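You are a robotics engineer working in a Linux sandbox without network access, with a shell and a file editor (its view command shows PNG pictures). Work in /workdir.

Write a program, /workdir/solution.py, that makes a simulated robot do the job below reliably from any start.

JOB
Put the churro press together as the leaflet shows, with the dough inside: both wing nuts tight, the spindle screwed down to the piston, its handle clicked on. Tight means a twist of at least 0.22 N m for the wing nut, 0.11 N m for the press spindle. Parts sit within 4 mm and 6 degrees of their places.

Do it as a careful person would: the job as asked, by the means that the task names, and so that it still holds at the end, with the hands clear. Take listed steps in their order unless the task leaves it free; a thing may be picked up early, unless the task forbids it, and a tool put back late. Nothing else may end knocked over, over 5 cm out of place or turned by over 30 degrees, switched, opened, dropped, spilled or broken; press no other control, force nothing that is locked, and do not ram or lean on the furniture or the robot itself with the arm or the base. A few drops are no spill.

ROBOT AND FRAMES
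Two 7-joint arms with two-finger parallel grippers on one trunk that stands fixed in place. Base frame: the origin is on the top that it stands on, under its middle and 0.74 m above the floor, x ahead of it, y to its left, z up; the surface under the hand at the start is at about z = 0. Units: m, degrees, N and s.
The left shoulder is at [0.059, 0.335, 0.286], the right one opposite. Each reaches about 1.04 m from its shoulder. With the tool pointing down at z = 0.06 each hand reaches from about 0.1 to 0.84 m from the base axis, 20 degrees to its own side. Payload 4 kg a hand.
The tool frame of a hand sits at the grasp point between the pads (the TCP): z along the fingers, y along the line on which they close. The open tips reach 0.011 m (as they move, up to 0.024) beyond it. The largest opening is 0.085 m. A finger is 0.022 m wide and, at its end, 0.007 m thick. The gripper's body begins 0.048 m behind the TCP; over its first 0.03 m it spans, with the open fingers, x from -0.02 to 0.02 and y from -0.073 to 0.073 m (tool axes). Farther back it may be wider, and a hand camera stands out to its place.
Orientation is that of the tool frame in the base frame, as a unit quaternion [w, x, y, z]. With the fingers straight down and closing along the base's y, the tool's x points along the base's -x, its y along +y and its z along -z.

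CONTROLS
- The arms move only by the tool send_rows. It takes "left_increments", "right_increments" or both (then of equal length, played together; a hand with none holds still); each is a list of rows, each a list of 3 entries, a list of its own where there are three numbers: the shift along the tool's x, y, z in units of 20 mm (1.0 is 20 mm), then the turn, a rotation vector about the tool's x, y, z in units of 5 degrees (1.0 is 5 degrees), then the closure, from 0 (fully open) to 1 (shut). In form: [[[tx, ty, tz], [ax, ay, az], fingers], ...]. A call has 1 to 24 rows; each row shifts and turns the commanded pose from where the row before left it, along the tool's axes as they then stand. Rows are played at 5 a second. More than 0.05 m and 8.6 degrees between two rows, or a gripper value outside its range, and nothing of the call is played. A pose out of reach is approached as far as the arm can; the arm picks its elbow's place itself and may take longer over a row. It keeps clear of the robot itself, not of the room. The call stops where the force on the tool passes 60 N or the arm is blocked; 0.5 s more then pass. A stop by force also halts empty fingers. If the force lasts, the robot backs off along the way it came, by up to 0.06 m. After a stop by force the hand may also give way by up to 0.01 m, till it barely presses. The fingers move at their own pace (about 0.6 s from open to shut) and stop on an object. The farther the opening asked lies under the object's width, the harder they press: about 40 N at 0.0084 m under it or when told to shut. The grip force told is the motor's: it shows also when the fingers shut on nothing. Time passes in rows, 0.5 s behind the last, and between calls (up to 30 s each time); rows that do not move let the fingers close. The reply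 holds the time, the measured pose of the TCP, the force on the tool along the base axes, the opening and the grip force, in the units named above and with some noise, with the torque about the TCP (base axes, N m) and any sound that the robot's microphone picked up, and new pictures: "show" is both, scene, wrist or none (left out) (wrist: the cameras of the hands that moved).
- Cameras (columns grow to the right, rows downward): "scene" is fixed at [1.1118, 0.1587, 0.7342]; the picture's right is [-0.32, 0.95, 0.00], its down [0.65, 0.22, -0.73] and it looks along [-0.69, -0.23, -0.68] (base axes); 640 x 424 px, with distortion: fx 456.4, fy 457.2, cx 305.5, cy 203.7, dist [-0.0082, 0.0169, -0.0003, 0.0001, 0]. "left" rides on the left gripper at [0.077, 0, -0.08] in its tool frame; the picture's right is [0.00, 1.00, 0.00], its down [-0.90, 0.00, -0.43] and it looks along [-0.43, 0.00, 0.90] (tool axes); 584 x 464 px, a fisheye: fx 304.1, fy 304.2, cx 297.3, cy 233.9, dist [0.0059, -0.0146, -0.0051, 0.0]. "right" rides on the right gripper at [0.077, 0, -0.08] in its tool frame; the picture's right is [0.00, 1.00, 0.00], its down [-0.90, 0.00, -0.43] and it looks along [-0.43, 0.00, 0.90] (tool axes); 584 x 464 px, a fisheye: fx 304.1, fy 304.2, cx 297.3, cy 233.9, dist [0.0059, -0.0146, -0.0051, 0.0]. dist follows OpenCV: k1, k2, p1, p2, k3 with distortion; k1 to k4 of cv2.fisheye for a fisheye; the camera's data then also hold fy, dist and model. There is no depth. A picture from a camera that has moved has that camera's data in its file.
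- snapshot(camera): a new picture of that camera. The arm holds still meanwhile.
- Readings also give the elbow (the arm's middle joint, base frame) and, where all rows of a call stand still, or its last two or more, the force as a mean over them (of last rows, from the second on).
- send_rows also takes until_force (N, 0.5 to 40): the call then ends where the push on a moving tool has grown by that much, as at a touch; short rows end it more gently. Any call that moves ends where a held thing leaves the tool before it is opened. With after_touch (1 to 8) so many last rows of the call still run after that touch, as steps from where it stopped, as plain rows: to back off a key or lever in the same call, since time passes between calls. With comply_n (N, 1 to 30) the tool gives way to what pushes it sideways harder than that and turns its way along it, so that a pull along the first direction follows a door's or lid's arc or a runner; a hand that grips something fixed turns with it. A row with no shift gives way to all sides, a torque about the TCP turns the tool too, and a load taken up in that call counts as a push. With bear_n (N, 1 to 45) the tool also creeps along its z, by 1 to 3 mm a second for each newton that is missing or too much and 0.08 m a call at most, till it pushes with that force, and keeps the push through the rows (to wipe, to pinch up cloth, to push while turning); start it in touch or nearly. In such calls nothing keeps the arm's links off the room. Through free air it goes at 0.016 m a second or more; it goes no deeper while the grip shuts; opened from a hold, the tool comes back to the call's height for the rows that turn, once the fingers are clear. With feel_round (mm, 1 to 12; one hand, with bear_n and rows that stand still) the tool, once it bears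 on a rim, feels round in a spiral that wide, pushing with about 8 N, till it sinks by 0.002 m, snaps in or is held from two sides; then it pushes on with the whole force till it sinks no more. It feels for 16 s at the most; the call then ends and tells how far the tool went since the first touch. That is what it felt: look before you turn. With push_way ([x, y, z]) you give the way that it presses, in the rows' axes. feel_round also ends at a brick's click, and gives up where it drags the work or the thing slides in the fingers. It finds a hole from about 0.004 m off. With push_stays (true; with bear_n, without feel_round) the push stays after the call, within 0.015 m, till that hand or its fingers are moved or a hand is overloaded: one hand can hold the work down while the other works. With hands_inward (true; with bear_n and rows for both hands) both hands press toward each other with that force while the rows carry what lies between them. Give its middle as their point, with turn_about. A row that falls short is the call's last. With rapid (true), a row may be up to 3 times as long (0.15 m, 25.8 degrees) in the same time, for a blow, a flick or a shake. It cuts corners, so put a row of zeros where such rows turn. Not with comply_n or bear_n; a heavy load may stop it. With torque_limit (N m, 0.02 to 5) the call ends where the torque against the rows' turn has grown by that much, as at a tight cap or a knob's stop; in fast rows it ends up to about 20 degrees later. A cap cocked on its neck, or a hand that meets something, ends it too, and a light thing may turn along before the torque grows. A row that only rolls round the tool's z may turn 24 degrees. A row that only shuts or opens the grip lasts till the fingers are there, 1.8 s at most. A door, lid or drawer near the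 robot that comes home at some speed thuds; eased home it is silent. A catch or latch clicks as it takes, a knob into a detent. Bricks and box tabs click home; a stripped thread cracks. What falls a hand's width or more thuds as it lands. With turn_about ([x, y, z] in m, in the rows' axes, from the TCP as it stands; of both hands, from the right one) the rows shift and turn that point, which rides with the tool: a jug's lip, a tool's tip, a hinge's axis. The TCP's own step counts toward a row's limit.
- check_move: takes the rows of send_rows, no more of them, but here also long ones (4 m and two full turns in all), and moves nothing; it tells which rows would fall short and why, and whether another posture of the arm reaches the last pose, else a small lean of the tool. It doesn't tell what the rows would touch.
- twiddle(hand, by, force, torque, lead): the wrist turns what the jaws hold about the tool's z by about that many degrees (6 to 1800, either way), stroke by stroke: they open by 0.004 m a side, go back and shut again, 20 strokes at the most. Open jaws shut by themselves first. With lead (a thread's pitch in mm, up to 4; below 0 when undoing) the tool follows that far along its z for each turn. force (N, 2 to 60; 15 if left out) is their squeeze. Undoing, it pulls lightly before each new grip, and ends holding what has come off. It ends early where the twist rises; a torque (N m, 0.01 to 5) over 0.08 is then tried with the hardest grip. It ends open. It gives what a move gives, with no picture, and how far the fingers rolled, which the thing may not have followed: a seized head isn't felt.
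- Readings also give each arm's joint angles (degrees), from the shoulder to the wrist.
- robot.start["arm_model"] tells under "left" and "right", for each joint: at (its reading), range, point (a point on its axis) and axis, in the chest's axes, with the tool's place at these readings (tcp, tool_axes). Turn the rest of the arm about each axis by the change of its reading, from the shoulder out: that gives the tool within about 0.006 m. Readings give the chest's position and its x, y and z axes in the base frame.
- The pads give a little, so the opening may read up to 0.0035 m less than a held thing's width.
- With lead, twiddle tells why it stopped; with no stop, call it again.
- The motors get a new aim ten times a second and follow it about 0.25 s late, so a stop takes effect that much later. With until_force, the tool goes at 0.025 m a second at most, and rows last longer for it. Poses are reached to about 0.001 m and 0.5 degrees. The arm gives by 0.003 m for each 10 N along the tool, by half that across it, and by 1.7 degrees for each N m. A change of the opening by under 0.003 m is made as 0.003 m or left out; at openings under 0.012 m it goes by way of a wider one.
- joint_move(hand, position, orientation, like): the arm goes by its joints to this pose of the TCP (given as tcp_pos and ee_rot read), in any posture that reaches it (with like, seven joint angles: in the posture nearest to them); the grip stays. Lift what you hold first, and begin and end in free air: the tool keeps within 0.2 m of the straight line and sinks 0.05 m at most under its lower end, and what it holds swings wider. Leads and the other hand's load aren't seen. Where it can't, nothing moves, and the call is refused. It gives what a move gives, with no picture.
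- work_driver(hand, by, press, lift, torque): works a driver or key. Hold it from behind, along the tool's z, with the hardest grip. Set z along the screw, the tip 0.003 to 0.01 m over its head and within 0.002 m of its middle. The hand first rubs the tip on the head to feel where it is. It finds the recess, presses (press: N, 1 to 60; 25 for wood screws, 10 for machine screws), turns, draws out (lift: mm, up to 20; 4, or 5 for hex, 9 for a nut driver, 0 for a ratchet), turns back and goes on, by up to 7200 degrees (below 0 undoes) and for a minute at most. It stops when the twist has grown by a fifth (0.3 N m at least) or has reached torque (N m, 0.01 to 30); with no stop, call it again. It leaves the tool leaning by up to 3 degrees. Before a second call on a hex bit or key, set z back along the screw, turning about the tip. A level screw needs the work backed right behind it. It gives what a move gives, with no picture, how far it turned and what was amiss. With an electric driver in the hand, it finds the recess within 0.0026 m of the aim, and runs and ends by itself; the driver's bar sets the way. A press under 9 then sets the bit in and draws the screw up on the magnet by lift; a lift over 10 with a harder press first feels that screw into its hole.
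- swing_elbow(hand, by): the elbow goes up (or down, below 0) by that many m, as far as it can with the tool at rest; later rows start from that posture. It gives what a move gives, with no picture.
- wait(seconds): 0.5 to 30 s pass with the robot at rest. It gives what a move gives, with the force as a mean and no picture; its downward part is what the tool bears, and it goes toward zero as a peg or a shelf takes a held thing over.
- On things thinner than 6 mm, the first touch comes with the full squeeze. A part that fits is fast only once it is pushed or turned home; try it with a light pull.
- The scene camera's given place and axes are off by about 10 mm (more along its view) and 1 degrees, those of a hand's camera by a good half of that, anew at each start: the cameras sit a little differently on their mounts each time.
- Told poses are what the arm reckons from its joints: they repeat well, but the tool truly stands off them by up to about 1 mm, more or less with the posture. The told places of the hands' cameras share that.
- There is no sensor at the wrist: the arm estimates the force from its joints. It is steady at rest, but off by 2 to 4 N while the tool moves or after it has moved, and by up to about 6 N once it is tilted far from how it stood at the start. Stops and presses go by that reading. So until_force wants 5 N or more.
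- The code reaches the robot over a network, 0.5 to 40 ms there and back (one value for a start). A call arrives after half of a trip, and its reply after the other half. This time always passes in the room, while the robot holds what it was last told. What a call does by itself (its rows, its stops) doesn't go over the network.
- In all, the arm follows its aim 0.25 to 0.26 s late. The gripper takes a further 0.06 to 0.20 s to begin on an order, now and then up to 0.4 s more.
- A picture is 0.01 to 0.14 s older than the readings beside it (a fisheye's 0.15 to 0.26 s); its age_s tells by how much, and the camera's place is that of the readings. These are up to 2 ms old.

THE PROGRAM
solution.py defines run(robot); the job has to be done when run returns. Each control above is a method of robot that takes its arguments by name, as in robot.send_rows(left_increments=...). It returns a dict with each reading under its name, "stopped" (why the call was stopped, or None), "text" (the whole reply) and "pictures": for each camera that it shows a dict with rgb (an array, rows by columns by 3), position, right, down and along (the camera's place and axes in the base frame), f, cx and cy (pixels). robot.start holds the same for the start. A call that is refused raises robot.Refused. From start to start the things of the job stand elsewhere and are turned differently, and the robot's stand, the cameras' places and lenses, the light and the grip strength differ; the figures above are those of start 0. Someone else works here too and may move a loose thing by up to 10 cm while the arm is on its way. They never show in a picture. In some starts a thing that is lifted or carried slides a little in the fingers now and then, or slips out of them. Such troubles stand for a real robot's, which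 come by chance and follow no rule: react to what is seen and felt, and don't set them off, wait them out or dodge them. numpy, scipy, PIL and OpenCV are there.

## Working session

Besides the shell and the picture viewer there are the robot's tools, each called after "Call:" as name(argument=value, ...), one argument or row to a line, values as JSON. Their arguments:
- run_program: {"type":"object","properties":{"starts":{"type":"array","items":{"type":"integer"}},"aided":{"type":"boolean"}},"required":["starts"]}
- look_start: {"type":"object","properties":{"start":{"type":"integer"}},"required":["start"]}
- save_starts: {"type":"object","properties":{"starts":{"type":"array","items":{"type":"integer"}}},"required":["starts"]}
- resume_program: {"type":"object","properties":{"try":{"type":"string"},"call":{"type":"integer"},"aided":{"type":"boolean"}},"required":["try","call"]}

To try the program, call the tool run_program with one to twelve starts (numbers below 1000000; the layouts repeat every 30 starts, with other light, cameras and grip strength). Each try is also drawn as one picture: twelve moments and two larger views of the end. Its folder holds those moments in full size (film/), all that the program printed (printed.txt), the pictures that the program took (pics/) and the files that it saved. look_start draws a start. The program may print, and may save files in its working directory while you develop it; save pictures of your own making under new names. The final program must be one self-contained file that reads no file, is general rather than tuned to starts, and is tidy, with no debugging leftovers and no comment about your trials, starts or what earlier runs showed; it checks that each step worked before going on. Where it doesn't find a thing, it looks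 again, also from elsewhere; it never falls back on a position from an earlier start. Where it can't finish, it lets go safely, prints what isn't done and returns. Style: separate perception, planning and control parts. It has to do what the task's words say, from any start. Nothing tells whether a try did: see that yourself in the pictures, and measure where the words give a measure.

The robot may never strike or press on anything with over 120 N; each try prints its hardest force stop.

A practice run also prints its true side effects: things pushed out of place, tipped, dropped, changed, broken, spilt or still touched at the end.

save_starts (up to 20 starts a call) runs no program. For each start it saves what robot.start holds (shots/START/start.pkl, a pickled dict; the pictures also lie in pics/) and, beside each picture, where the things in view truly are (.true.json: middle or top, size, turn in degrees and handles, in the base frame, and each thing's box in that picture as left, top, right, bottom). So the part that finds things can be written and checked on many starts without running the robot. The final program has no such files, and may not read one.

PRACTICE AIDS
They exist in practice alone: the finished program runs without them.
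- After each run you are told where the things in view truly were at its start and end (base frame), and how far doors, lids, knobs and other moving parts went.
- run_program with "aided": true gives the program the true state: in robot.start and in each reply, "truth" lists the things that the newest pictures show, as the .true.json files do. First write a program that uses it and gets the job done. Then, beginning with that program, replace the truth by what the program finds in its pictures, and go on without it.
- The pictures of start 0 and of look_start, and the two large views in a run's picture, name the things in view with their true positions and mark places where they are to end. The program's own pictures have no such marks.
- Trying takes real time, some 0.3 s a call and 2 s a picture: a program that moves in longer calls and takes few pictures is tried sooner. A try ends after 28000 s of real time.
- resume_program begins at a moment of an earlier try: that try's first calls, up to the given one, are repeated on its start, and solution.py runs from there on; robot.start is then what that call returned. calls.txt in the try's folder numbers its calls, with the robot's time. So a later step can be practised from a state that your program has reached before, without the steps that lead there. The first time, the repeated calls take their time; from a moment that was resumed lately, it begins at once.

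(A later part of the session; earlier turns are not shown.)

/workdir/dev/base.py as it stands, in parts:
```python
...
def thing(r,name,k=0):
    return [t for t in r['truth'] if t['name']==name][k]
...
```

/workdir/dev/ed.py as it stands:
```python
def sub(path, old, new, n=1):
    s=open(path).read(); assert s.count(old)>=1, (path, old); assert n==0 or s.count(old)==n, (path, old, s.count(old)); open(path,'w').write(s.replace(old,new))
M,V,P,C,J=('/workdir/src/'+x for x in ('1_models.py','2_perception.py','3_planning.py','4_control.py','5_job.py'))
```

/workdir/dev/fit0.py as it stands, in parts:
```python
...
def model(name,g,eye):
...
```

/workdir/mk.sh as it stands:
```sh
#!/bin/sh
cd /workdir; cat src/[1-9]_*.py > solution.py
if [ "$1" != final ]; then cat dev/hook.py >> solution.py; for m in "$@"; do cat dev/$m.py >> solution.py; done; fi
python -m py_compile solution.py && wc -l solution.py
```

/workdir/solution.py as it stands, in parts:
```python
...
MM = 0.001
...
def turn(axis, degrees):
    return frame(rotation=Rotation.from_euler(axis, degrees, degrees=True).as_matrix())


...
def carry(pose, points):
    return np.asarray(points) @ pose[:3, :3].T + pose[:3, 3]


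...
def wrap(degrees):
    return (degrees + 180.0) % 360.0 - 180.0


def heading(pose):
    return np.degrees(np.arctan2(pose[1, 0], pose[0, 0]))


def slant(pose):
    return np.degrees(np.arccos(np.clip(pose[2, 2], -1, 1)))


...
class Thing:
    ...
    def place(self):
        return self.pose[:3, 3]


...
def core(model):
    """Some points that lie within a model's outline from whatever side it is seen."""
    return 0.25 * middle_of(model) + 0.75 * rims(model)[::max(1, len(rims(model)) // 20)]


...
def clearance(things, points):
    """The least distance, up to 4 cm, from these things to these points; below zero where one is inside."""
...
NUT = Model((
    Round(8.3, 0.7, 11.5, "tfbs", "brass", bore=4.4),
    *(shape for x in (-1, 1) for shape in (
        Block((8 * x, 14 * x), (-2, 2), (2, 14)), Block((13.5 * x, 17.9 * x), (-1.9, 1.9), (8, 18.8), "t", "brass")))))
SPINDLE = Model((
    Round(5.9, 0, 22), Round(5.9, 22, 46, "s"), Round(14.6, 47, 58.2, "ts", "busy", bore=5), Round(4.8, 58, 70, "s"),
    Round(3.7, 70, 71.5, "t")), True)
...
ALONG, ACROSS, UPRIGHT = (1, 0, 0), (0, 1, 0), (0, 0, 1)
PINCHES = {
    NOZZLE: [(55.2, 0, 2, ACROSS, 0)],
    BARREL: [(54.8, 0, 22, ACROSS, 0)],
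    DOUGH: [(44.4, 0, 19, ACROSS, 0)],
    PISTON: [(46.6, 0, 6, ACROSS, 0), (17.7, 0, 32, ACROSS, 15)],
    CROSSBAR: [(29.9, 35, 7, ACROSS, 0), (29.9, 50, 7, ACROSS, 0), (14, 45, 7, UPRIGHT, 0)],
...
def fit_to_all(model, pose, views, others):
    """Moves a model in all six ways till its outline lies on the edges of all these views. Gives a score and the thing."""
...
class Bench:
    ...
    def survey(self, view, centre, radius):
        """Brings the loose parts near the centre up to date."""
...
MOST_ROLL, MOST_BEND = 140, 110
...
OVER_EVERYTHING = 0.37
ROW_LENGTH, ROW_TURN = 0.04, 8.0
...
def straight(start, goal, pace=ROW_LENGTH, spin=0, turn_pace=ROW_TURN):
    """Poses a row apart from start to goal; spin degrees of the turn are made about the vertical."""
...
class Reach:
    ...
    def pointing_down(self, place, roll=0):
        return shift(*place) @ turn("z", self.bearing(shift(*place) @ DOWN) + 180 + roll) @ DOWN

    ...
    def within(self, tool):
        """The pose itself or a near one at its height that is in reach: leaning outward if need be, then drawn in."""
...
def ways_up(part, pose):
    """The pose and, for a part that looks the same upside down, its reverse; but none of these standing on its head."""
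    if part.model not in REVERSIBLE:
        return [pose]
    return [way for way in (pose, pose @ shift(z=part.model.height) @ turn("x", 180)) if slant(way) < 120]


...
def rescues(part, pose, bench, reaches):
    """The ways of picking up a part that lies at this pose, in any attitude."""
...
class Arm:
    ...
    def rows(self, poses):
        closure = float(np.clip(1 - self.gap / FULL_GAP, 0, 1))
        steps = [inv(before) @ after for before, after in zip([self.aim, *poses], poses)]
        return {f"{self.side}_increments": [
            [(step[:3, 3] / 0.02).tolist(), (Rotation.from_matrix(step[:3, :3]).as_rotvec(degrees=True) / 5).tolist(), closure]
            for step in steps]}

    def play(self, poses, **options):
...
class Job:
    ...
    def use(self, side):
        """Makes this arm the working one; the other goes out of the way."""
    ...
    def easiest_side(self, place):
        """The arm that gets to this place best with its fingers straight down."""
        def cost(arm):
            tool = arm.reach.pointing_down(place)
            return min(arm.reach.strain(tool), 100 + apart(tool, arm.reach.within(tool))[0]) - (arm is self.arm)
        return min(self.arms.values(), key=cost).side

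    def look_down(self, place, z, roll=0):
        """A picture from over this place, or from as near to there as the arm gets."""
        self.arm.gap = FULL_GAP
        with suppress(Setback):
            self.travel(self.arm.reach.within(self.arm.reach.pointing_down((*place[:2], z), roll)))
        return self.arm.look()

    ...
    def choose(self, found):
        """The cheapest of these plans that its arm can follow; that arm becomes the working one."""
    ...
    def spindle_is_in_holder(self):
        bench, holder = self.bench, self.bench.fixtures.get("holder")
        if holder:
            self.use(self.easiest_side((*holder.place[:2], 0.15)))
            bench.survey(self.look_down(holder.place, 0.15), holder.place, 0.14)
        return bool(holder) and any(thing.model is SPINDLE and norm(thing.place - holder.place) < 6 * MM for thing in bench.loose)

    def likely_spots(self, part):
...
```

```bash
cd /workdir; sed -n '1,60p;330,446p' src/1_models.py
```

```text
"""Puts the churro press together with two arms and their wrist cameras.

The file has five parts: the models of the things, perception, planning, arm control and the job itself.
Poses are 4 x 4 matrices in the base frame; a thing's own frame has its origin in the middle of its foot.
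"""
from contextlib import suppress
from dataclasses import dataclass
from functools import lru_cache
from itertools import product
from operator import itemgetter

import cv2
import numpy as np
from numpy.lib.stride_tricks import sliding_window_view
from numpy.linalg import inv, norm
from scipy.ndimage import gaussian_filter, gaussian_filter1d
from scipy.spatial.transform import Rotation

MM = 0.001
SIDES = ("left", "right")
OTHER = {"left": "right", "right": "left"}


class Setback(Exception):
    """A step did not come off; it may be tried again."""


class Refusal(Setback):
    """The robot did not take an order."""


class Astray(Setback):
    """The part does not stand where it can be taken in the usual way."""


class Slipped(Setback):
    """The held thing has left the fingers."""

    def __init__(self, thing):
        super().__init__("it slipped out of the fingers")
        self.thing = thing


class Stuck(Exception):
    """The job cannot go on."""


# ======================================================================================================
# Geometry and models
# ======================================================================================================

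def frame(position=(0, 0, 0), rotation=np.eye(3)):
    pose = np.eye(4)
    pose[:3, :3], pose[:3, 3] = rotation, position
    return pose


def shift(x=0.0, y=0.0, z=0.0):
    return frame((x, y, z))

    Round(11.7, 0.1, 16.5, "fs"), Round(10.1, 16.5, 20.3, "t", "black"),
    *(Block((12 * x, 53.8 * x), (-7.6, 7.6), (4.3, 14.9), "tf", "black") for x in (-1, 1))))
LEAFLET = Model((
    *(Block((-210, 210), (0.53 * z - 97, 0.53 * z - 95), (0, z), "t" * (z in (1, 265)), "pale") for z in range(1, 266, 33)),
    *(Block((75, 165), (0.53 * z - 97, 0.53 * z - 95), (0, z), "", "red") for z in (18, 62))))
ARM_BASE = Model((Round(70, 0, 600),))
SPINDLE_HOLDER = Model((Round(10.5, 0, 22),))
TRAY = Model((Block((-134, 134), (-159, 159), (0, 11), "t", "tray"),))
TRAY_RIM = Model(tuple(
    shape for way in (-1, 1) for start in range(-160, 160, 80) for shape in (
        Block((132 * way, 133 * way), (start, start + 80), (0, 10)),
        Block((0.84 * start, 0.84 * start + 67), (157 * way, 158 * way), (0, 10)))))

# The parts with the edges that show from any side, for when they have fallen.
WING = shift(12.3 * MM, 0, 11 * MM) @ turn("y", -56) @ turn("x", 90) @ np.diag([1.3, 0.7, 1, 1])
LEVER = shift(z=10 * MM) @ turn("y", 90) @ np.diag([0.78, 1, 1, 1])
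ALL_ROUND = {
    NOZZLE: Model((Round(27.6, 0, 3.7, "tfs", "brass"), Round(23.1, 4, 19, "tbs", "brass", bore=17.9)), True),
    BARREL: Model((Round(27.4, 0.4, 87.6, "tfbus", bore=23.9),), True),
    DOUGH: Model((Round(21.8, 0.8, 44.2, "tfs", "cream"),), True),
    PISTON: Model((Round(23.3, 0.3, 11.7, "tfs", "pale"), Round(8.9, 11.7, 47, "ts", "pale")), True),
    CROSSBAR: Model((
        Block((-70, 70), (-14.9, 14.9), (0.1, 13.9), "tfs", "pale"), Round(10.9, 0, 14.8, "tbu", "brass", bore=6.4),
        *(Round(4.7, 0.1, 13.9, "tf", x=x) for x in (-STUD, STUD)))),
    NUT: Model((
        Round(8.3, 0.2, 11.8, "tfbus", "brass", bore=4.2),
        *(Laid(Round(7.5, -1.9, 1.9, "tf", "brass"), turn("z", yaw) @ WING) for yaw in (0, 180)))),
    SPINDLE: Model((Round(5.7, 0.3, 45, "fs", "busy"), Round(14.6, 45, 58, "tfs"), Round(4.8, 58, 71.5, "ts")), True),
    HANDLE: Model((
        Round(11.8, 0.2, 17, "fus", "black", bore=5), Round(10.4, 16.5, 20, "t"),
        *(Laid(Round(8.2, 12, 54.5, "ts", "black"), turn("z", yaw) @ LEVER) for yaw in (0, 180)))),
}

TRAY_FLOOR = 4 * MM
FULL_GAP = 85.5 * MM
DOWN = frame(rotation=np.diag([-1.0, 1.0, -1.0]))


def tip_reach(gap):
    """How far the finger tips stand out beyond the TCP: they swing on arcs."""
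    return -0.033 + np.sqrt(0.0575 ** 2 - (gap / 2 - 0.0055) ** 2)


@lru_cache(maxsize=64)
def jaws(gap):
    """The front of the hand, which shows in its own camera, in the tool frame."""
    half, tip = gap / 2 / MM, tip_reach(gap) / MM
    fingers = (shape for y in (-1, 1) for shape in (
        Block((-11, 11), (y * half, y * (half + 8)), (tip - 12, tip)),
        Block((-12, 12), (y * half, y * (half + 20)), (tip - 42, tip - 12)),
        Block((-20, 20), (y * (half + 1), y * 75), (-100, tip - 42))))
    return Model((*fingers, Block((-20, 20), (-45, 45), (-100, -48)), Round(37.5, -140, -72)))


@lru_cache(maxsize=64)
def gripper(gap):
    """The whole hand with its camera and wrist, in the tool frame."""
    return Model((*jaws(gap).shapes, Block((-56, -30), (-20, 20), (-118, -82)), Block((35, 98), (-16, 16), (-139, -84)),
                  Block((35, 70), (-45, 45), (-162, -139)), Round(47, -360, -140)))


@dataclass(frozen=True)
class Part:
    """How a part is held and where it goes. Lengths in mm; heights on the stand are those of the part's foot."""
    name: str
    model: Model
    width: float          # across the place where it is gripped
    tips: float           # height of the finger tips over its foot
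    guide: str            # the thing that centres it
    entry: float          # height at which it meets its guide
    release: float        # height at which it is let go
    seat: float           # height at which it ends
    x: float = 0          # offset along the line of the posts
    squeeze: float = 0    # opening that holds it; 0 is the full grip
    spread: float = 24    # extra opening for the approach
    deeper: float = 0     # extra depth of the grip when it is taken from the other hand
    pitch: float = 0      # of its thread
    twist: float = 0      # N m that the wrist must be seen to shed as it lets go of the tightened part
    on_dough: bool = False

    @property
    def rest(self):
        """The height at which it comes to rest when it is let go."""
        return self.release if self.pitch else self.seat

    @property
    def ways_round(self):
        """The headings on the stand at which it may be put in."""
        return range(0, 360, 15 if self.model.is_round or self.pitch else 180)


PARTS = (
    Part("nozzle", NOZZLE, 45.7, 12, "stand", 73.4, 63, 63),
    Part("barrel", BARREL, 54.8, 63, "nozzle", 83, 67, 67, spread=22),
    Part("dough", DOUGH, 44.4, 31, "barrel", 155, 127, 83, squeeze=40.3, on_dough=True),
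    Part("piston", PISTON, 17.7, 31, "barrel", 155, 130, 128, on_dough=True),
    Part("crossbar", CROSSBAR, 29.9, 2.5, "stand", 205, 178, 178),
    Part("first wing nut", NUT, 16.7, 2.5, "stand", 205, 199.5, 192, x=STUD, pitch=1.25, twist=0.3),
    Part("second wing nut", NUT, 16.7, 2.5, "stand", 205, 199.5, 192, x=-STUD, pitch=1.25, twist=0.3),
    Part("spindle", SPINDLE, 29.6, 45, "crossbar", 192, 186.5, 176, deeper=5, pitch=1.75, twist=0.18),
    Part("handle", HANDLE, 24, 2.5, "spindle", 248, 237, 236),
)

# Other places by which a fallen part can be picked up: the width, x and z there (mm), the way that the pads close
# and an extra cost for grips that are unsteady or only do to move the part.
ALONG, ACROSS, UPRIGHT = (1, 0, 0), (0, 1, 0), (0, 0, 1)
PINCHES = {
    NOZZLE: [(55.2, 0, 2, ACROSS, 0)],
    BARREL: [(54.8, 0, 22, ACROSS, 0)],
    DOUGH: [(44.4, 0, 19, ACROSS, 0)],
    PISTON: [(46.6, 0, 6, ACROSS, 0), (17.7, 0, 32, ACROSS, 15)],
    CROSSBAR: [(29.9, 35, 7, ACROSS, 0), (29.9, 50, 7, ACROSS, 0), (14, 45, 7, UPRIGHT, 0)],
    NUT: [(12.5, 17, 18, (0.83, 0, -0.56), 0), (40.3, 0, 13, ALONG, 20), (18.4, 0, 9.2, UPRIGHT, 10), (16.7, 0, 6, ACROSS, 10)],
    SPINDLE: [*((11.7, 0, z, ACROSS, 0) for z in (22, 16, 9)), (29.6, 0, 51, ACROSS, 15), (13, 10, 51.5, UPRIGHT, 15)],
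    HANDLE: [(16, 38, 10, ACROSS, 0), (12.5, 44, 10, UPRIGHT, 0)],
}
REVERSIBLE = (BARREL, DOUGH, HANDLE)
```

```bash
cd /workdir; awk 'length>124{print FILENAME":"FNR": "$0}' src/*.py
```

```text
src/1_models.py:442:     NUT: [(12.5, 17, 18, (0.83, 0, -0.56), 0), (40.3, 0, 13, ALONG, 20), (18.4, 0, 9.2, UPRIGHT, 10), (16.7, 0, 6, ACROSS, 10)],
src/2_perception.py:407:         return norm(between[:3, 3]) < 0.008 and slant(between) < 20 and (model.is_round or abs(wrap(2 * heading(between))) < 40)
src/2_perception.py:445:     fits = [fit_to_all(model, pads @ turn("y", degrees) @ inv(pads) @ thing.pose, views, others) for degrees in (0, -15, 15, -30, 30)]
src/3_planning.py:70:         return (max(0, 0.30 - stretch, stretch - 0.67) / 0.025) ** 2 + (roll / MOST_ROLL) ** 4 + (max(0, sideways - 25) / 8) ** 2
src/3_planning.py:86:         return [pose for pair in zip([start, *poses], poses) for pose in straight(*pair, 1.2 * ROW_LENGTH, 0, 1.05 * ROW_TURN)]
src/3_planning.py:202:     for (width, x, z, way, extra), angle, side, depth in product(PINCHES[part.model], range(0, 360, 15), (0, 180), (3, 6, 10)):
src/4_control.py:61:             [(step[:3, 3] / 0.02).tolist(), (Rotation.from_matrix(step[:3, :3]).as_rotvec(degrees=True) / 5).tolist(), closure]
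src/5_job.py:225:             tools = (arm.reach.within(arm.reach.pointing_down((*spot, z), roll)) for z in np.arange(0.135, OVER_EVERYTHING, 0.015))
src/5_job.py:238:         return bool(holder) and any(thing.model is SPINDLE and norm(thing.place - holder.place) < 6 * MM for thing in bench.loose)
src/5_job.py:270:                 bench.loose = [other for other in bench.loose if clearance([other], carry(thing.pose, core(thing.model))) > 2 * MM]
src/5_job.py:280:         rescue = self.choose([way for pose in ways_up(part, thing.pose) for way in rescues(part, pose, bench, self.reaches)])
```

```bash
cd /workdir/dev; python - <<'EOF'
from ed import *
sub(M,'''    NUT: [(12.5, 17, 18, (0.83, 0, -0.56), 0), (40.3, 0, 13, ALONG, 20), (18.4, 0, 9.2, UPRIGHT, 10), (16.7, 0, 6, ACROSS, 10)],
''','''    NUT: [(12.5, 17, 18, (0.83, 0, -0.56), 0), (40.3, 0, 13, ALONG, 20), (18.4, 0, 9.2, UPRIGHT, 10),
          (16.7, 0, 6, ACROSS, 10)],
''')
sub(V,'''        return norm(between[:3, 3]) < 0.008 and slant(between) < 20 and (model.is_round or abs(wrap(2 * heading(between))) < 40)
''','''        same_way = model.is_round or abs(wrap(2 * heading(between))) < 40
        return norm(between[:3, 3]) < 0.008 and slant(between) < 20 and same_way
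''')
sub(V,'''    fits = [fit_to_all(model, pads @ turn("y", degrees) @ inv(pads) @ thing.pose, views, others) for degrees in (0, -15, 15, -30, 30)]
''','''    fits = [fit_to_all(model, pads @ turn("y", degrees) @ inv(pads) @ thing.pose, views, others)
            for degrees in (0, -15, 15, -30, 30)]
''')
sub(P,'''        return (max(0, 0.30 - stretch, stretch - 0.67) / 0.025) ** 2 + (roll / MOST_ROLL) ** 4 + (max(0, sideways - 25) / 8) ** 2
''','''        excess = max(0, 0.30 - stretch, stretch - 0.67)
        return (excess / 0.025) ** 2 + (roll / MOST_ROLL) ** 4 + (max(0, sideways - 25) / 8) ** 2
''')
sub(P,'''        return [pose for pair in zip([start, *poses], poses) for pose in straight(*pair, 1.2 * ROW_LENGTH, 0, 1.05 * ROW_TURN)]
''','''        return [pose for pair in zip([start, *poses], poses)
                for pose in straight(*pair, 1.2 * ROW_LENGTH, 0, 1.05 * ROW_TURN)]
''')
sub(P,'''    for (width, x, z, way, extra), angle, side, depth in product(PINCHES[part.model], range(0, 360, 15), (0, 180), (3, 6, 10)):
''','''    ways = product(PINCHES[part.model], range(0, 360, 15), (0, 180), (3, 6, 10))
    for (width, x, z, way, extra), angle, side, depth in ways:
''')
sub(C,'''        return {f"{self.side}_increments": [
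            [(step[:3, 3] / 0.02).tolist(), (Rotation.from_matrix(step[:3, :3]).as_rotvec(degrees=True) / 5).tolist(), closure]
            for step in steps]}
''','''        turns = [Rotation.from_matrix(step[:3, :3]).as_rotvec(degrees=True) for step in steps]
        return {f"{self.side}_increments": [[(step[:3, 3] / 0.02).tolist(), (degrees / 5).tolist(), closure]
                                            for step, degrees in zip(steps, turns)]}
''')
sub(J,'''            tools = (arm.reach.within(arm.reach.pointing_down((*spot, z), roll)) for z in np.arange(0.135, OVER_EVERYTHING, 0.015))
''','''            tools = (arm.reach.within(arm.reach.pointing_down((*spot, z), roll))
                     for z in np.arange(0.135, OVER_EVERYTHING, 0.015))
''')
sub(J,'''        if holder:
            self.use(self.easiest_side((*holder.place[:2], 0.15)))
            bench.survey(self.look_down(holder.place, 0.15), holder.place, 0.14)
        return bool(holder) and any(thing.model is SPINDLE and norm(thing.place - holder.place) < 6 * MM for thing in bench.loose)
''','''        if not holder:
            return False
        self.use(self.easiest_side((*holder.place[:2], 0.15)))
        bench.survey(self.look_down(holder.place, 0.15), holder.place, 0.14)
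        return any(thing.model is SPINDLE and norm(thing.place - holder.place) < 6 * MM for thing in bench.loose)
''')
sub(J,'''                bench.loose = [other for other in bench.loose if clearance([other], carry(thing.pose, core(thing.model))) > 2 * MM]
''','''                body = carry(thing.pose, core(thing.model))
                bench.loose = [other for other in bench.loose if clearance([other], body) > 2 * MM]
''')
sub(J,'''        rescue = self.choose([way for pose in ways_up(part, thing.pose) for way in rescues(part, pose, bench, self.reaches)])
''','''        rescue = self.choose([way for pose in ways_up(part, thing.pose)
                              for way in rescues(part, pose, bench, self.reaches)])
''')
EOF
cd ..; ./mk.sh final; cp solution.py final_041.py; cp -r src src_041
```

```text
2190 solution.py
```

Call:
run_program(
  starts=[120,121,122,123,124,125,126,127,128,129,130,131],
)

```text
start 120: the program ran to its end; ended at 761 s after 457 calls; force stops 0; side effects: none; picture: runs/041_start120/film.png
truly, at the start (base frame, m): churro press stand middle [0.552, -0.056, 0.103], turned 131.0 degrees; star nozzle middle [0.375, -0.191, 0.014], turned 45.0 degrees; press barrel middle [0.187, -0.166, 0.048], turned 45.0 degrees; churro dough plug middle [0.293, -0.272, 0.027], turned 45.0 degrees; press piston middle [0.269, -0.085, 0.028], turned 45.0 degrees; press crossbar middle [0.629, 0.155, 0.011], turned 45.0 degrees; wing nut middle [0.665, 0.071, 0.014], turned 45.0 degrees; wing nut middle [0.735, 0.141, 0.014], turned 45.0 degrees; press spindle middle [0.633, 0.286, 0.04], turned 45.0 degrees; press handle middle [0.559, 0.205, 0.014], turned 45.0 degrees; leaflet middle [0.238, 0.209, 0.133], turned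 46.0 degrees; churro press tray middle [0.279, -0.18, 0.006], turned 45.0 degrees; churro press tray middle [0.64, 0.18, 0.013], turned 45.0 degrees
truly, at the end (base frame, m): churro press stand middle [0.552, -0.056, 0.103], turned 131.0 degrees; press barrel middle [0.553, -0.056, 0.111], turned 55.0 degrees; press piston middle [0.553, -0.057, 0.152], turned 55.0 degrees; press crossbar middle [0.552, -0.057, 0.185], turned -49.0 degrees; wing nut middle [0.588, -0.098, 0.202], turned -59.0 degrees; wing nut middle [0.516, -0.015, 0.202], turned -44.0 degrees; press spindle middle [0.552, -0.057, 0.212], turned 70.0 degrees; press handle middle [0.552, -0.057, 0.246], turned -48.0 degrees
nozzle: done
barrel: done
dough: done
piston: done
crossbar: done
first wing nut: done
second wing nut: done
spindle: done
handle: done

start 121: the program ran to its end; ended at 672 s after 442 calls; force stops 0; side effects: none; picture: runs/041_start121/film.png
truly, at the start (base frame, m): churro press stand middle [0.512, -0.048, 0.103], turned -52.0 degrees; star nozzle middle [0.375, -0.191, 0.014], turned 45.0 degrees; press barrel middle [0.187, -0.166, 0.048], turned 45.0 degrees; churro dough plug middle [0.293, -0.272, 0.027], turned 45.0 degrees; press piston middle [0.269, -0.085, 0.028], turned 45.0 degrees; press crossbar middle [0.631, 0.157, 0.011], turned 42.0 degrees; wing nut middle [0.661, 0.07, 0.014], turned 42.0 degrees; wing nut middle [0.736, 0.136, 0.014], turned 42.0 degrees; press spindle middle [0.642, 0.287, 0.04], turned 42.0 degrees; press handle middle [0.563, 0.211, 0.014], turned 42.0 degrees; leaflet middle [0.291, 0.269, 0.133], turned 41.0 degrees; churro press tray middle [0.279, -0.18, 0.006], turned 45.0 degrees
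truly, at the end (base frame, m): churro press stand middle [0.511, -0.048, 0.103], turned -52.0 degrees; press barrel middle [0.511, -0.048, 0.111], turned 22.0 degrees; press piston middle [0.512, -0.048, 0.152], turned 55.0 degrees; press crossbar middle [0.513, -0.049, 0.185], turned -51.0 degrees; wing nut middle [0.546, -0.092, 0.202], turned -66.0 degrees; wing nut middle [0.477, -0.005, 0.202], turned -77.0 degrees; press spindle middle [0.513, -0.049, 0.212], turned 66.0 degrees; press handle middle [0.513, -0.049, 0.246], turned -52.0 degrees; leaflet middle [0.291, 0.269, 0.133], turned 41.0 degrees
nozzle: done
barrel: done
dough: done
piston: done
crossbar: done
first wing nut: done
second wing nut: done
spindle: done
handle: done

start 122: the program ran to its end; ended at 1220 s after 601 calls; force stops 0; side effects: none; picture: runs/041_start122/film.png
truly, at the start (base frame, m): churro press stand middle [0.472, -0.028, 0.103], turned 45.0 degrees; star nozzle middle [0.375, -0.191, 0.014], turned 45.0 degrees; press barrel middle [0.187, -0.166, 0.048], turned 45.0 degrees; churro dough plug middle [0.293, -0.272, 0.027], turned 45.0 degrees; press piston middle [0.269, -0.085, 0.028], turned 45.0 degrees; press crossbar middle [0.613, 0.155, 0.011], turned 44.0 degrees; wing nut middle [0.646, 0.07, 0.014], turned 44.0 degrees; wing nut middle [0.718, 0.139, 0.014], turned 44.0 degrees; press spindle middle [0.619, 0.286, 0.04], turned 44.0 degrees; press handle middle [0.543, 0.206, 0.014], turned 44.0 degrees; leaflet middle [0.223, 0.207, 0.133], turned 40.0 degrees; churro press tray middle [0.624, 0.18, 0.013], turned 44.0 degrees; churro press tray middle [0.279, -0.18, 0.006], turned 45.0 degrees
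truly, at the end (base frame, m): churro press stand middle [0.473, -0.029, 0.103], turned 45.0 degrees; press barrel middle [0.474, -0.029, 0.111], turned 77.0 degrees; press piston middle [0.474, -0.029, 0.152], turned 46.0 degrees; press crossbar middle [0.473, -0.029, 0.185], turned 45.0 degrees; wing nut middle [0.511, 0.011, 0.202], turned -71.0 degrees; wing nut middle [0.434, -0.068, 0.202], turned -37.0 degrees; press spindle middle [0.409, 0.193, 0.013], turned 8.0 degrees; press handle middle [0.543, 0.206, 0.014], turned 44.0 degrees
nozzle: done
barrel: done
dough: done
piston: done
crossbar: done
first wing nut: done
second wing nut: done
spindle: the fingers closed to 0.0 mm
spindle: the fingers met something on their way in
spindle: the fingers met something on their way in
spindle: the fingers met something on their way in
spindle: the fingers met something on their way in
spindle: the fingers met something on their way in
spindle: the fingers met something on their way in
Giving up: the spindle could not be fitted. Not done: spindle, handle

start 123: the program ran to its end; ended at 669 s after 405 calls; force stops 0; side effects: none; picture: runs/041_start123/film.png
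truly, at the start (base frame, m): churro press stand middle [0.541, 0.035, 0.103], turned 96.0 degrees; star nozzle middle [0.6, -0.17, 0.014], turned 90.0 degrees; press barrel middle [0.45, -0.285, 0.048], turned 90.0 degrees; churro dough plug middle [0.6, -0.285, 0.027], turned 90.0 degrees; press piston middle [0.45, -0.17, 0.028], turned 90.0 degrees; press crossbar middle [0.54, 0.256, 0.011], turned 88.0 degrees; wing nut middle [0.624, 0.219, 0.014], turned 88.0 degrees; wing nut middle [0.627, 0.319, 0.014], turned 88.0 degrees; press spindle middle [0.453, 0.354, 0.04], turned 88.0 degrees; press handle middle [0.455, 0.244, 0.014], turned 88.0 degrees; churro press tray middle [0.525, -0.23, 0.006], turned 90.0 degrees; churro press tray middle [0.531, 0.281, 0.013], turned 88.0 degrees; leaflet middle [0.226, -0.044, 0.133], turned 90.0 degrees
truly, at the end (base frame, m): churro press stand middle [0.54, 0.036, 0.103], turned 96.0 degrees; press barrel middle [0.539, 0.036, 0.111], turned 111.0 degrees; press piston middle [0.539, 0.037, 0.152], turned 95.0 degrees; press crossbar middle [0.539, 0.035, 0.185], turned 96.0 degrees; wing nut middle [0.546, -0.019, 0.202], turned 108.0 degrees; wing nut middle [0.535, 0.09, 0.202], turned 107.0 degrees; press spindle middle [0.539, 0.035, 0.212], turned 109.0 degrees; press handle middle [0.539, 0.035, 0.246], turned 95.0 degrees; salad spinner lid middle [0.355, 0.805, 0.255], turned to -0.0 degrees (shut 0.0, open 105.0); salad spinner crank middle [0.35, 0.859, 0.306], turned to -0.0 degrees (shut 0.0, open 360.0); small glass middle [0.12, 0.75, 0.17], turned 90.0 degrees; salad spinner basket middle [0.35, 0.805, 0.169], turned to -0.0 degrees (shut 0.0, open 360.0); salad spinner middle [0.341,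 0.805, 0.187], turned 90.0 degrees; measuring jug middle [0.133, 0.836, 0.195], turned 110.0 degrees
truly, parts that move: salad spinner lid turns from 0 (shut) to 105 (open) degrees: -0 at the start, -0 to -0 on the way, -0 at the end; salad spinner crank turns from 0 (shut) to 360 (open) degrees: -0 at the start, -0 to -0 on the way, -0 at the end; salad spinner basket turns from 0 (shut) to 360 (open) degrees: -0 at the start, -0 to -0 on the way, -0 at the end
nozzle: done
barrel: done
dough: done
piston: done
crossbar: done
first wing nut: done
second wing nut: done
spindle: done
handle: done

start 124: the program ran to its end; ended at 852 s after 514 calls; force stops 0; side effects: none; picture: runs/041_start124/film.png
truly, at the start (base frame, m): churro press stand middle [0.517, -0.053, 0.103], turned 146.0 degrees; star nozzle middle [0.375, -0.191, 0.014], turned 45.0 degrees; press barrel middle [0.187, -0.166, 0.048], turned 45.0 degrees; churro dough plug middle [0.293, -0.272, 0.027], turned 45.0 degrees; press piston middle [0.269, -0.085, 0.028], turned 45.0 degrees; press crossbar middle [0.63, 0.156, 0.011], turned 41.0 degrees; wing nut middle [0.659, 0.069, 0.014], turned 41.0 degrees; wing nut middle [0.734, 0.135, 0.014], turned 41.0 degrees; press spindle middle [0.642, 0.286, 0.04], turned 41.0 degrees; press handle middle [0.563, 0.21, 0.014], turned 41.0 degrees; leaflet middle [0.226, 0.211, 0.133], turned 46.0 degrees; churro press tray middle [0.279, -0.18, 0.006], turned 45.0 degrees; churro press tray middle [0.642, 0.18, 0.013], turned 41.0 degrees
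truly, at the end (base frame, m): churro press stand middle [0.518, -0.053, 0.103], turned 146.0 degrees; press barrel middle [0.518, -0.052, 0.111], turned 86.0 degrees; press piston middle [0.518, -0.052, 0.152], turned 41.0 degrees; press crossbar middle [0.518, -0.052, 0.185], turned -34.0 degrees; wing nut middle [0.563, -0.084, 0.202], turned -92.0 degrees; wing nut middle [0.472, -0.021, 0.202], turned -62.0 degrees; press spindle middle [0.518, -0.052, 0.212], turned 67.0 degrees; press handle middle [0.518, -0.052, 0.246], turned -34.0 degrees
nozzle: it slipped out of the fingers
nozzle: it slipped out of the fingers
nozzle: done
barrel: done
dough: done
piston: done
crossbar: done
first wing nut: done
second wing nut: done
spindle: done
handle: done

start 125: the program ran to its end; ended at 1095 s after 585 calls; force stops 0; side effects: none; picture: runs/041_start125/film.png
truly, at the start (base frame, m): churro press stand middle [0.46, 0.0, 0.103], turned 45.0 degrees; star nozzle middle [0.375, -0.191, 0.014], turned 45.0 degrees; press barrel middle [0.187, -0.166, 0.048], turned 45.0 degrees; churro dough plug middle [0.293, -0.272, 0.027], turned 45.0 degrees; press piston middle [0.269, -0.085, 0.028], turned 45.0 degrees; press crossbar middle [0.63, 0.17, 0.011], turned 39.0 degrees; wing nut middle [0.655, 0.081, 0.014], turned 39.0 degrees; wing nut middle [0.734, 0.144, 0.014], turned 39.0 degrees; press spindle middle [0.648, 0.299, 0.04], turned 39.0 degrees; press handle middle [0.565, 0.227, 0.014], turned 39.0 degrees; leaflet middle [0.254, 0.25, 0.133], turned 51.0 degrees; churro press tray middle [0.279, -0.18, 0.006], turned 45.0 degrees
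truly, at the end (base frame, m): churro press stand middle [0.46, 0.0, 0.103], turned 45.0 degrees; press barrel middle [0.461, 0.0, 0.111], turned 75.0 degrees; press piston middle [0.461, -0.001, 0.152], turned -39.0 degrees; press crossbar middle [0.459, 0.001, 0.185], turned 45.0 degrees; wing nut middle [0.498, 0.039, 0.202], turned -59.0 degrees; wing nut middle [0.421, -0.039, 0.202], turned -51.0 degrees; press spindle middle [0.459, 0.001, 0.212], turned 55.0 degrees; press handle middle [0.459, 0.001, 0.246], turned 45.0 degrees; leaflet middle [0.254, 0.25, 0.133], turned 51.0 degrees
truly, parts that move: salad spinner basket turns from 0 (shut) to 360 (open) degrees: -0 at the start, -0 to -0 on the way, -0 at the end
nozzle: it slipped out of the fingers
nozzle: done
barrel: done
dough: done
piston: it slipped out of the fingers
piston: it slipped out of the fingers
piston: done
crossbar: done
first wing nut: done
second wing nut: it slipped out of the fingers
second wing nut: done
spindle: done
handle: done

start 126: the program ran to its end; ended at 642 s after 417 calls; force stops 0; side effects: none; picture: runs/041_start126/film.png
truly, at the start (base frame, m): churro press stand middle [0.47, -0.002, 0.103], turned 49.0 degrees; star nozzle middle [0.375, -0.191, 0.014], turned 45.0 degrees; press barrel middle [0.187, -0.166, 0.048], turned 45.0 degrees; churro dough plug middle [0.293, -0.272, 0.027], turned 45.0 degrees; press piston middle [0.269, -0.085, 0.028], turned 45.0 degrees; press crossbar middle [0.629, 0.155, 0.011], turned 45.0 degrees; wing nut middle [0.665, 0.071, 0.014], turned 45.0 degrees; wing nut middle [0.735, 0.141, 0.014], turned 45.0 degrees; press spindle middle [0.633, 0.286, 0.04], turned 45.0 degrees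; press handle middle [0.559, 0.205, 0.014], turned 45.0 degrees; leaflet middle [0.277, 0.261, 0.133], turned 46.0 degrees; churro press tray middle [0.64, 0.18, 0.013], turned 45.0 degrees; churro press tray middle [0.279, -0.18, 0.006], turned 45.0 degrees
truly, at the end (base frame, m): churro press stand middle [0.469, -0.002, 0.103], turned 48.0 degrees; press barrel middle [0.469, -0.002, 0.111], turned 77.0 degrees; press piston middle [0.47, -0.002, 0.152], turned 138.0 degrees; press crossbar middle [0.469, -0.001, 0.185], turned 47.0 degrees; wing nut middle [0.506, 0.039, 0.202], turned -71.0 degrees; wing nut middle [0.432, -0.042, 0.202], turned -23.0 degrees; press spindle middle [0.469, -0.001, 0.212], turned 40.0 degrees; press handle middle [0.469, -0.001, 0.246], turned 48.0 degrees; leaflet middle [0.277, 0.261, 0.133], turned 46.0 degrees
nozzle: done
barrel: done
dough: it is not where it was
dough: done
piston: done
crossbar: done
first wing nut: done
second wing nut: done
spindle: done
handle: done

start 127: the program ran to its end; ended at 1249 s after 639 calls; force stops 0; side effects: none; picture: runs/041_start127/film.png
truly, at the start (base frame, m): churro press stand middle [0.519, -0.057, 0.103], turned 165.0 degrees; star nozzle middle [0.375, -0.191, 0.014], turned 45.0 degrees; press barrel middle [0.187, -0.166, 0.048], turned 45.0 degrees; churro dough plug middle [0.293, -0.272, 0.027], turned 45.0 degrees; press piston middle [0.269, -0.085, 0.028], turned 45.0 degrees; press crossbar middle [0.624, 0.168, 0.011], turned 44.0 degrees; wing nut middle [0.659, 0.083, 0.014], turned 44.0 degrees; wing nut middle [0.73, 0.153, 0.014], turned 44.0 degrees; press spindle middle [0.629, 0.299, 0.04], turned 44.0 degrees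; press handle middle [0.554, 0.218, 0.014], turned 44.0 degrees; leaflet middle [0.231, 0.224, 0.133], turned 40.0 degrees; churro press tray middle [0.279, -0.18, 0.006], turned 45.0 degrees; churro press tray middle [0.635, 0.192, 0.013], turned 44.0 degrees
truly, at the end (base frame, m): churro press stand middle [0.519, -0.057, 0.103], turned 165.0 degrees; press barrel middle [0.52, -0.057, 0.111], turned 59.0 degrees; press piston middle [0.52, -0.057, 0.152], turned 46.0 degrees; press crossbar middle [0.52, -0.058, 0.185], turned -15.0 degrees; wing nut middle [0.572, -0.071, 0.202], turned -77.0 degrees; wing nut middle [0.466, -0.043, 0.202], turned -74.0 degrees; press spindle middle [0.52, -0.058, 0.212], turned -174.0 degrees; press handle middle [0.52, -0.058, 0.246], turned -15.0 degrees; leaflet middle [0.231, 0.224, 0.133], turned 40.0 degrees
truly, parts that move: salad spinner basket turns from 0 (shut) to 360 (open) degrees: -0 at the start, -0 to -0 on the way, -0 at the end
nozzle: done
barrel: done
dough: done
piston: done
crossbar: done
first wing nut: done
second wing nut: done
spindle: it slipped out of the fingers
spindle: the right hand fell short by 6 mm and 0 degrees
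spindle: it slipped out of the fingers
spindle: done
handle: done

start 128: the program ran to its end; ended at 653 s after 410 calls; force stops 0; side effects: none; picture: runs/041_start128/film.png
truly, at the start (base frame, m): churro press stand middle [0.464, 0.072, 0.103], turned 55.0 degrees; star nozzle middle [0.615, -0.049, 0.014], turned 135.0 degrees; press barrel middle [0.59, -0.237, 0.048], turned 135.0 degrees; churro dough plug middle [0.697, -0.131, 0.027], turned 135.0 degrees; press piston middle [0.509, -0.156, 0.028], turned 135.0 degrees; press crossbar middle [0.294, 0.234, 0.011], turned 133.0 degrees; wing nut middle [0.38, 0.265, 0.014], turned 133.0 degrees; wing nut middle [0.312, 0.339, 0.014], turned 133.0 degrees; press spindle middle [0.163, 0.243, 0.04], turned 133.0 degrees; press handle middle [0.241, 0.165, 0.014], turned 133.0 degrees; leaflet middle [0.278, -0.256, 0.133], turned 138.0 degrees; churro press tray middle [0.269, 0.245, 0.013], turned 133.0 degrees; churro press tray middle [0.605, -0.145, 0.006], turned 135.0 degrees
truly, at the end (base frame, m): churro press stand middle [0.464, 0.072, 0.103], turned 55.0 degrees; star nozzle middle [0.464, 0.072, 0.073], turned 128.0 degrees; press barrel middle [0.464, 0.072, 0.111], turned 159.0 degrees; churro dough plug middle [0.463, 0.072, 0.106], turned 160.0 degrees; press piston middle [0.464, 0.072, 0.152], turned 114.0 degrees; press crossbar middle [0.464, 0.071, 0.185], turned 55.0 degrees; wing nut middle [0.496, 0.117, 0.202], turned 10.0 degrees; wing nut middle [0.432, 0.027, 0.202], turned 28.0 degrees; press spindle middle [0.464, 0.071, 0.212], turned 172.0 degrees; press handle middle [0.464, 0.071, 0.246], turned 55.0 degrees; leaflet middle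 [0.278, -0.256, 0.133], turned 138.0 degrees
truly, parts that move: burger press plunger slides from 0 (shut) to 85 (open) mm: -0 at the start, -0 to -0 on the way, -0 at the end
nozzle: done
barrel: done
dough: done
piston: done
crossbar: done
first wing nut: done
second wing nut: done
spindle: done
handle: done

start 129: the program ran to its end; ended at 736 s after 447 calls; force stops 0; side effects: none; picture: runs/041_start129/film.png
truly, at the start (base frame, m): churro press stand middle [0.531, -0.061, 0.103], turned 135.0 degrees; star nozzle middle [0.375, -0.191, 0.014], turned 45.0 degrees; press barrel middle [0.187, -0.166, 0.048], turned 45.0 degrees; churro dough plug middle [0.293, -0.272, 0.027], turned 45.0 degrees; press piston middle [0.269, -0.085, 0.028], turned 45.0 degrees; press crossbar middle [0.643, 0.16, 0.011], turned 37.0 degrees; wing nut middle [0.666, 0.071, 0.014], turned 37.0 degrees; wing nut middle [0.746, 0.131, 0.014], turned 37.0 degrees; press spindle middle [0.666, 0.289, 0.04], turned 37.0 degrees; press handle middle [0.58, 0.219, 0.014], turned 37.0 degrees; leaflet middle [0.243, 0.231, 0.133], turned 48.0 degrees; churro press tray middle [0.279, -0.18, 0.006], turned 45.0 degrees; churro press tray middle [0.657, 0.183, 0.013], turned 37.0 degrees
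truly, at the end (base frame, m): churro press stand middle [0.531, -0.061, 0.103], turned 134.0 degrees; press barrel middle [0.531, -0.061, 0.111], turned 13.0 degrees; press piston middle [0.533, -0.062, 0.152], turned 14.0 degrees; press crossbar middle [0.532, -0.061, 0.185], turned -46.0 degrees; wing nut middle [0.57, -0.101, 0.202], turned -70.0 degrees; wing nut middle [0.493, -0.022, 0.202], turned -43.0 degrees; press spindle middle [0.532, -0.061, 0.212], turned 52.0 degrees; press handle middle [0.532, -0.061, 0.246], turned -46.0 degrees; leaflet middle [0.243, 0.231, 0.133], turned 48.0 degrees
truly, parts that move: salad spinner basket turns from 0 (shut) to 360 (open) degrees: -0 at the start, -0 to -0 on the way, -0 at the end
nozzle: done
barrel: done
dough: done
piston: done
crossbar: done
first wing nut: done
second wing nut: done
spindle: done
handle: done

start 130: the program ran to its end; ended at 655 s after 418 calls; force stops 0; side effects: none; picture: runs/041_start130/film.png
truly, at the start (base frame, m): churro press stand middle [0.47, 0.01, 0.103], turned 45.0 degrees; star nozzle middle [0.375, -0.191, 0.014], turned 45.0 degrees; press barrel middle [0.187, -0.166, 0.048], turned 45.0 degrees; churro dough plug middle [0.293, -0.272, 0.027], turned 45.0 degrees; press piston middle [0.269, -0.085, 0.028], turned 45.0 degrees; press crossbar middle [0.655, 0.148, 0.011], turned 38.0 degrees; wing nut middle [0.679, 0.06, 0.014], turned 38.0 degrees; wing nut middle [0.758, 0.121, 0.014], turned 38.0 degrees; press spindle middle [0.674, 0.278, 0.04], turned 38.0 degrees; press handle middle [0.59, 0.206, 0.014], turned 38.0 degrees; leaflet middle [0.298, 0.294, 0.133], turned 47.0 degrees; churro press tray middle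 [0.668, 0.172, 0.013], turned 38.0 degrees; churro press tray middle [0.279, -0.18, 0.006], turned 45.0 degrees
truly, at the end (base frame, m): churro press stand middle [0.47, 0.011, 0.103], turned 45.0 degrees; press barrel middle [0.471, 0.011, 0.111], turned 104.0 degrees; press piston middle [0.471, 0.01, 0.152], turned 45.0 degrees; press crossbar middle [0.471, 0.01, 0.185], turned 45.0 degrees; wing nut middle [0.509, 0.049, 0.202], turned -50.0 degrees; wing nut middle [0.431, -0.028, 0.202], turned -26.0 degrees; press spindle middle [0.471, 0.01, 0.212], turned 37.0 degrees; press handle middle [0.471, 0.01, 0.246], turned 45.0 degrees; leaflet middle [0.298, 0.294, 0.133], turned 47.0 degrees
truly, parts that move: salad spinner basket turns from 0 (shut) to 360 (open) degrees: -0 at the start, -0 to -0 on the way, -0 at the end
nozzle: done
barrel: it is not where it was
barrel: done
dough: done
piston: done
crossbar: done
first wing nut: done
second wing nut: done
spindle: done
handle: done

start 131: the program ran to its end; ended at 776 s after 457 calls; force stops 0; side effects: none; picture: runs/041_start131/film.png
truly, at the start (base frame, m): churro press stand middle [0.501, -0.038, 0.103], turned -31.0 degrees; star nozzle middle [0.375, -0.191, 0.014], turned 45.0 degrees; press barrel middle [0.187, -0.166, 0.048], turned 45.0 degrees; churro dough plug middle [0.293, -0.272, 0.027], turned 45.0 degrees; press piston middle [0.269, -0.085, 0.028], turned 45.0 degrees; press crossbar middle [0.629, 0.155, 0.011], turned 45.0 degrees; wing nut middle [0.665, 0.071, 0.014], turned 45.0 degrees; wing nut middle [0.735, 0.141, 0.014], turned 45.0 degrees; press spindle middle [0.633, 0.286, 0.04], turned 45.0 degrees; press handle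 middle [0.559, 0.205, 0.014], turned 45.0 degrees; churro press tray middle [0.64, 0.18, 0.013], turned 45.0 degrees; leaflet middle [0.227, 0.208, 0.133], turned 46.0 degrees; churro press tray middle [0.279, -0.18, 0.006], turned 45.0 degrees
truly, at the end (base frame, m): churro press stand middle [0.493, -0.039, 0.103], turned -35.0 degrees; press barrel middle [0.493, -0.04, 0.111], turned 68.0 degrees; press piston middle [0.492, -0.041, 0.152], turned 6.0 degrees; press crossbar middle [0.493, -0.039, 0.185], turned -36.0 degrees; wing nut middle [0.538, -0.071, 0.202], turned -60.0 degrees; wing nut middle [0.448, -0.007, 0.202], turned -59.0 degrees; press spindle middle [0.493, -0.039, 0.212], turned 51.0 degrees; press handle middle [0.493, -0.039, 0.246], turned -35.0 degrees
nozzle: it slipped out of the fingers
nozzle: done
barrel: done
dough: done
piston: done
crossbar: done
first wing nut: done
second wing nut: done
spindle: done
handle: done
```

```bash
cd /workdir; ls runs/041_start122; ls runs/041_start122/pics | grep png | tr '\n' ' ' | cut -c600-; echo; sed -n '1,3p' runs/041_start122/calls.txt | cut -c1-300; wc -l runs/041_start122/calls.txt; cat dev/tight.py
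```

```text
calls.txt
film
film.png
pics
printed.txt
solution.py
g 249_left.png 252_left.png 256_left.png 258_left.png 261_left.png 268_left.png 270_left.png 371_left.png 375_left.png 378_left.png 382_left.png 384_left.png 387_left.png 398_left.png 400_left.png 401_left.png 403_left.png 404_left.png 407_left.png 408_left.png 410_left.png 414_right.png 416_right.png 419_right.png 421_right.png 427_scene.png 431_left.png 434_left.png 437_left.png 442_left.png 445_left.png 448_left.png 454_left.png 461_left.png 465_scene.png 469_left.png 472_left.png 475_left.png 483_right.png 492_left.png 497_scene.png 501_left.png 504_left.png 507_left.png 511_left.png 515_left.png 518_left.png 522_left.png 525_left.png 528_left.png 534_left.png 541_left.png 545_scene.png 549_left.png 552_left.png 555_left.png 559_left.png 562_left.png 566_left.png 572_left.png 581_left.png 585_scene.png 589_left.png 592_left.png 595_left.png 599_left.png 602_left.png 605_left.png 611_left.png 618_left.png 622_scene.png 626_left.png 629_left.png 632_left.png 636_left.png 639_left.png 642_left.png 649_left.png 

1 1.1 s send_rows
2 9.5 s joint_move
3 10.6 s send_rows
601 runs/041_start122/calls.txt
import glob,sys,re
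for p in sorted(glob.glob(f'/workdir/runs/{sys.argv[1]}_*/log.txt')):
    L=[l for l in open(p) if re.match(r'\d+ t',l)]; out=[]; n=0
    T=lambda l: float(re.search(r' T(-?[\d.]+) g',l).group(1)); G=lambda l: re.search(r' g([\d.]+)/([\d.]+)',l).groups()
    for a,b in zip(L,L[1:]):
        if 'twist' in a: n+=1
        if 'twist' in a and 'let_go' in b: out.append(f"[{n} steps {T(a):.2f}-{T(b):.2f}={T(a)-T(b):.2f} g{G(a)[0]}/{G(a)[1]}]"); n=0
    print(p.split('/')[3][4:],*out)
```

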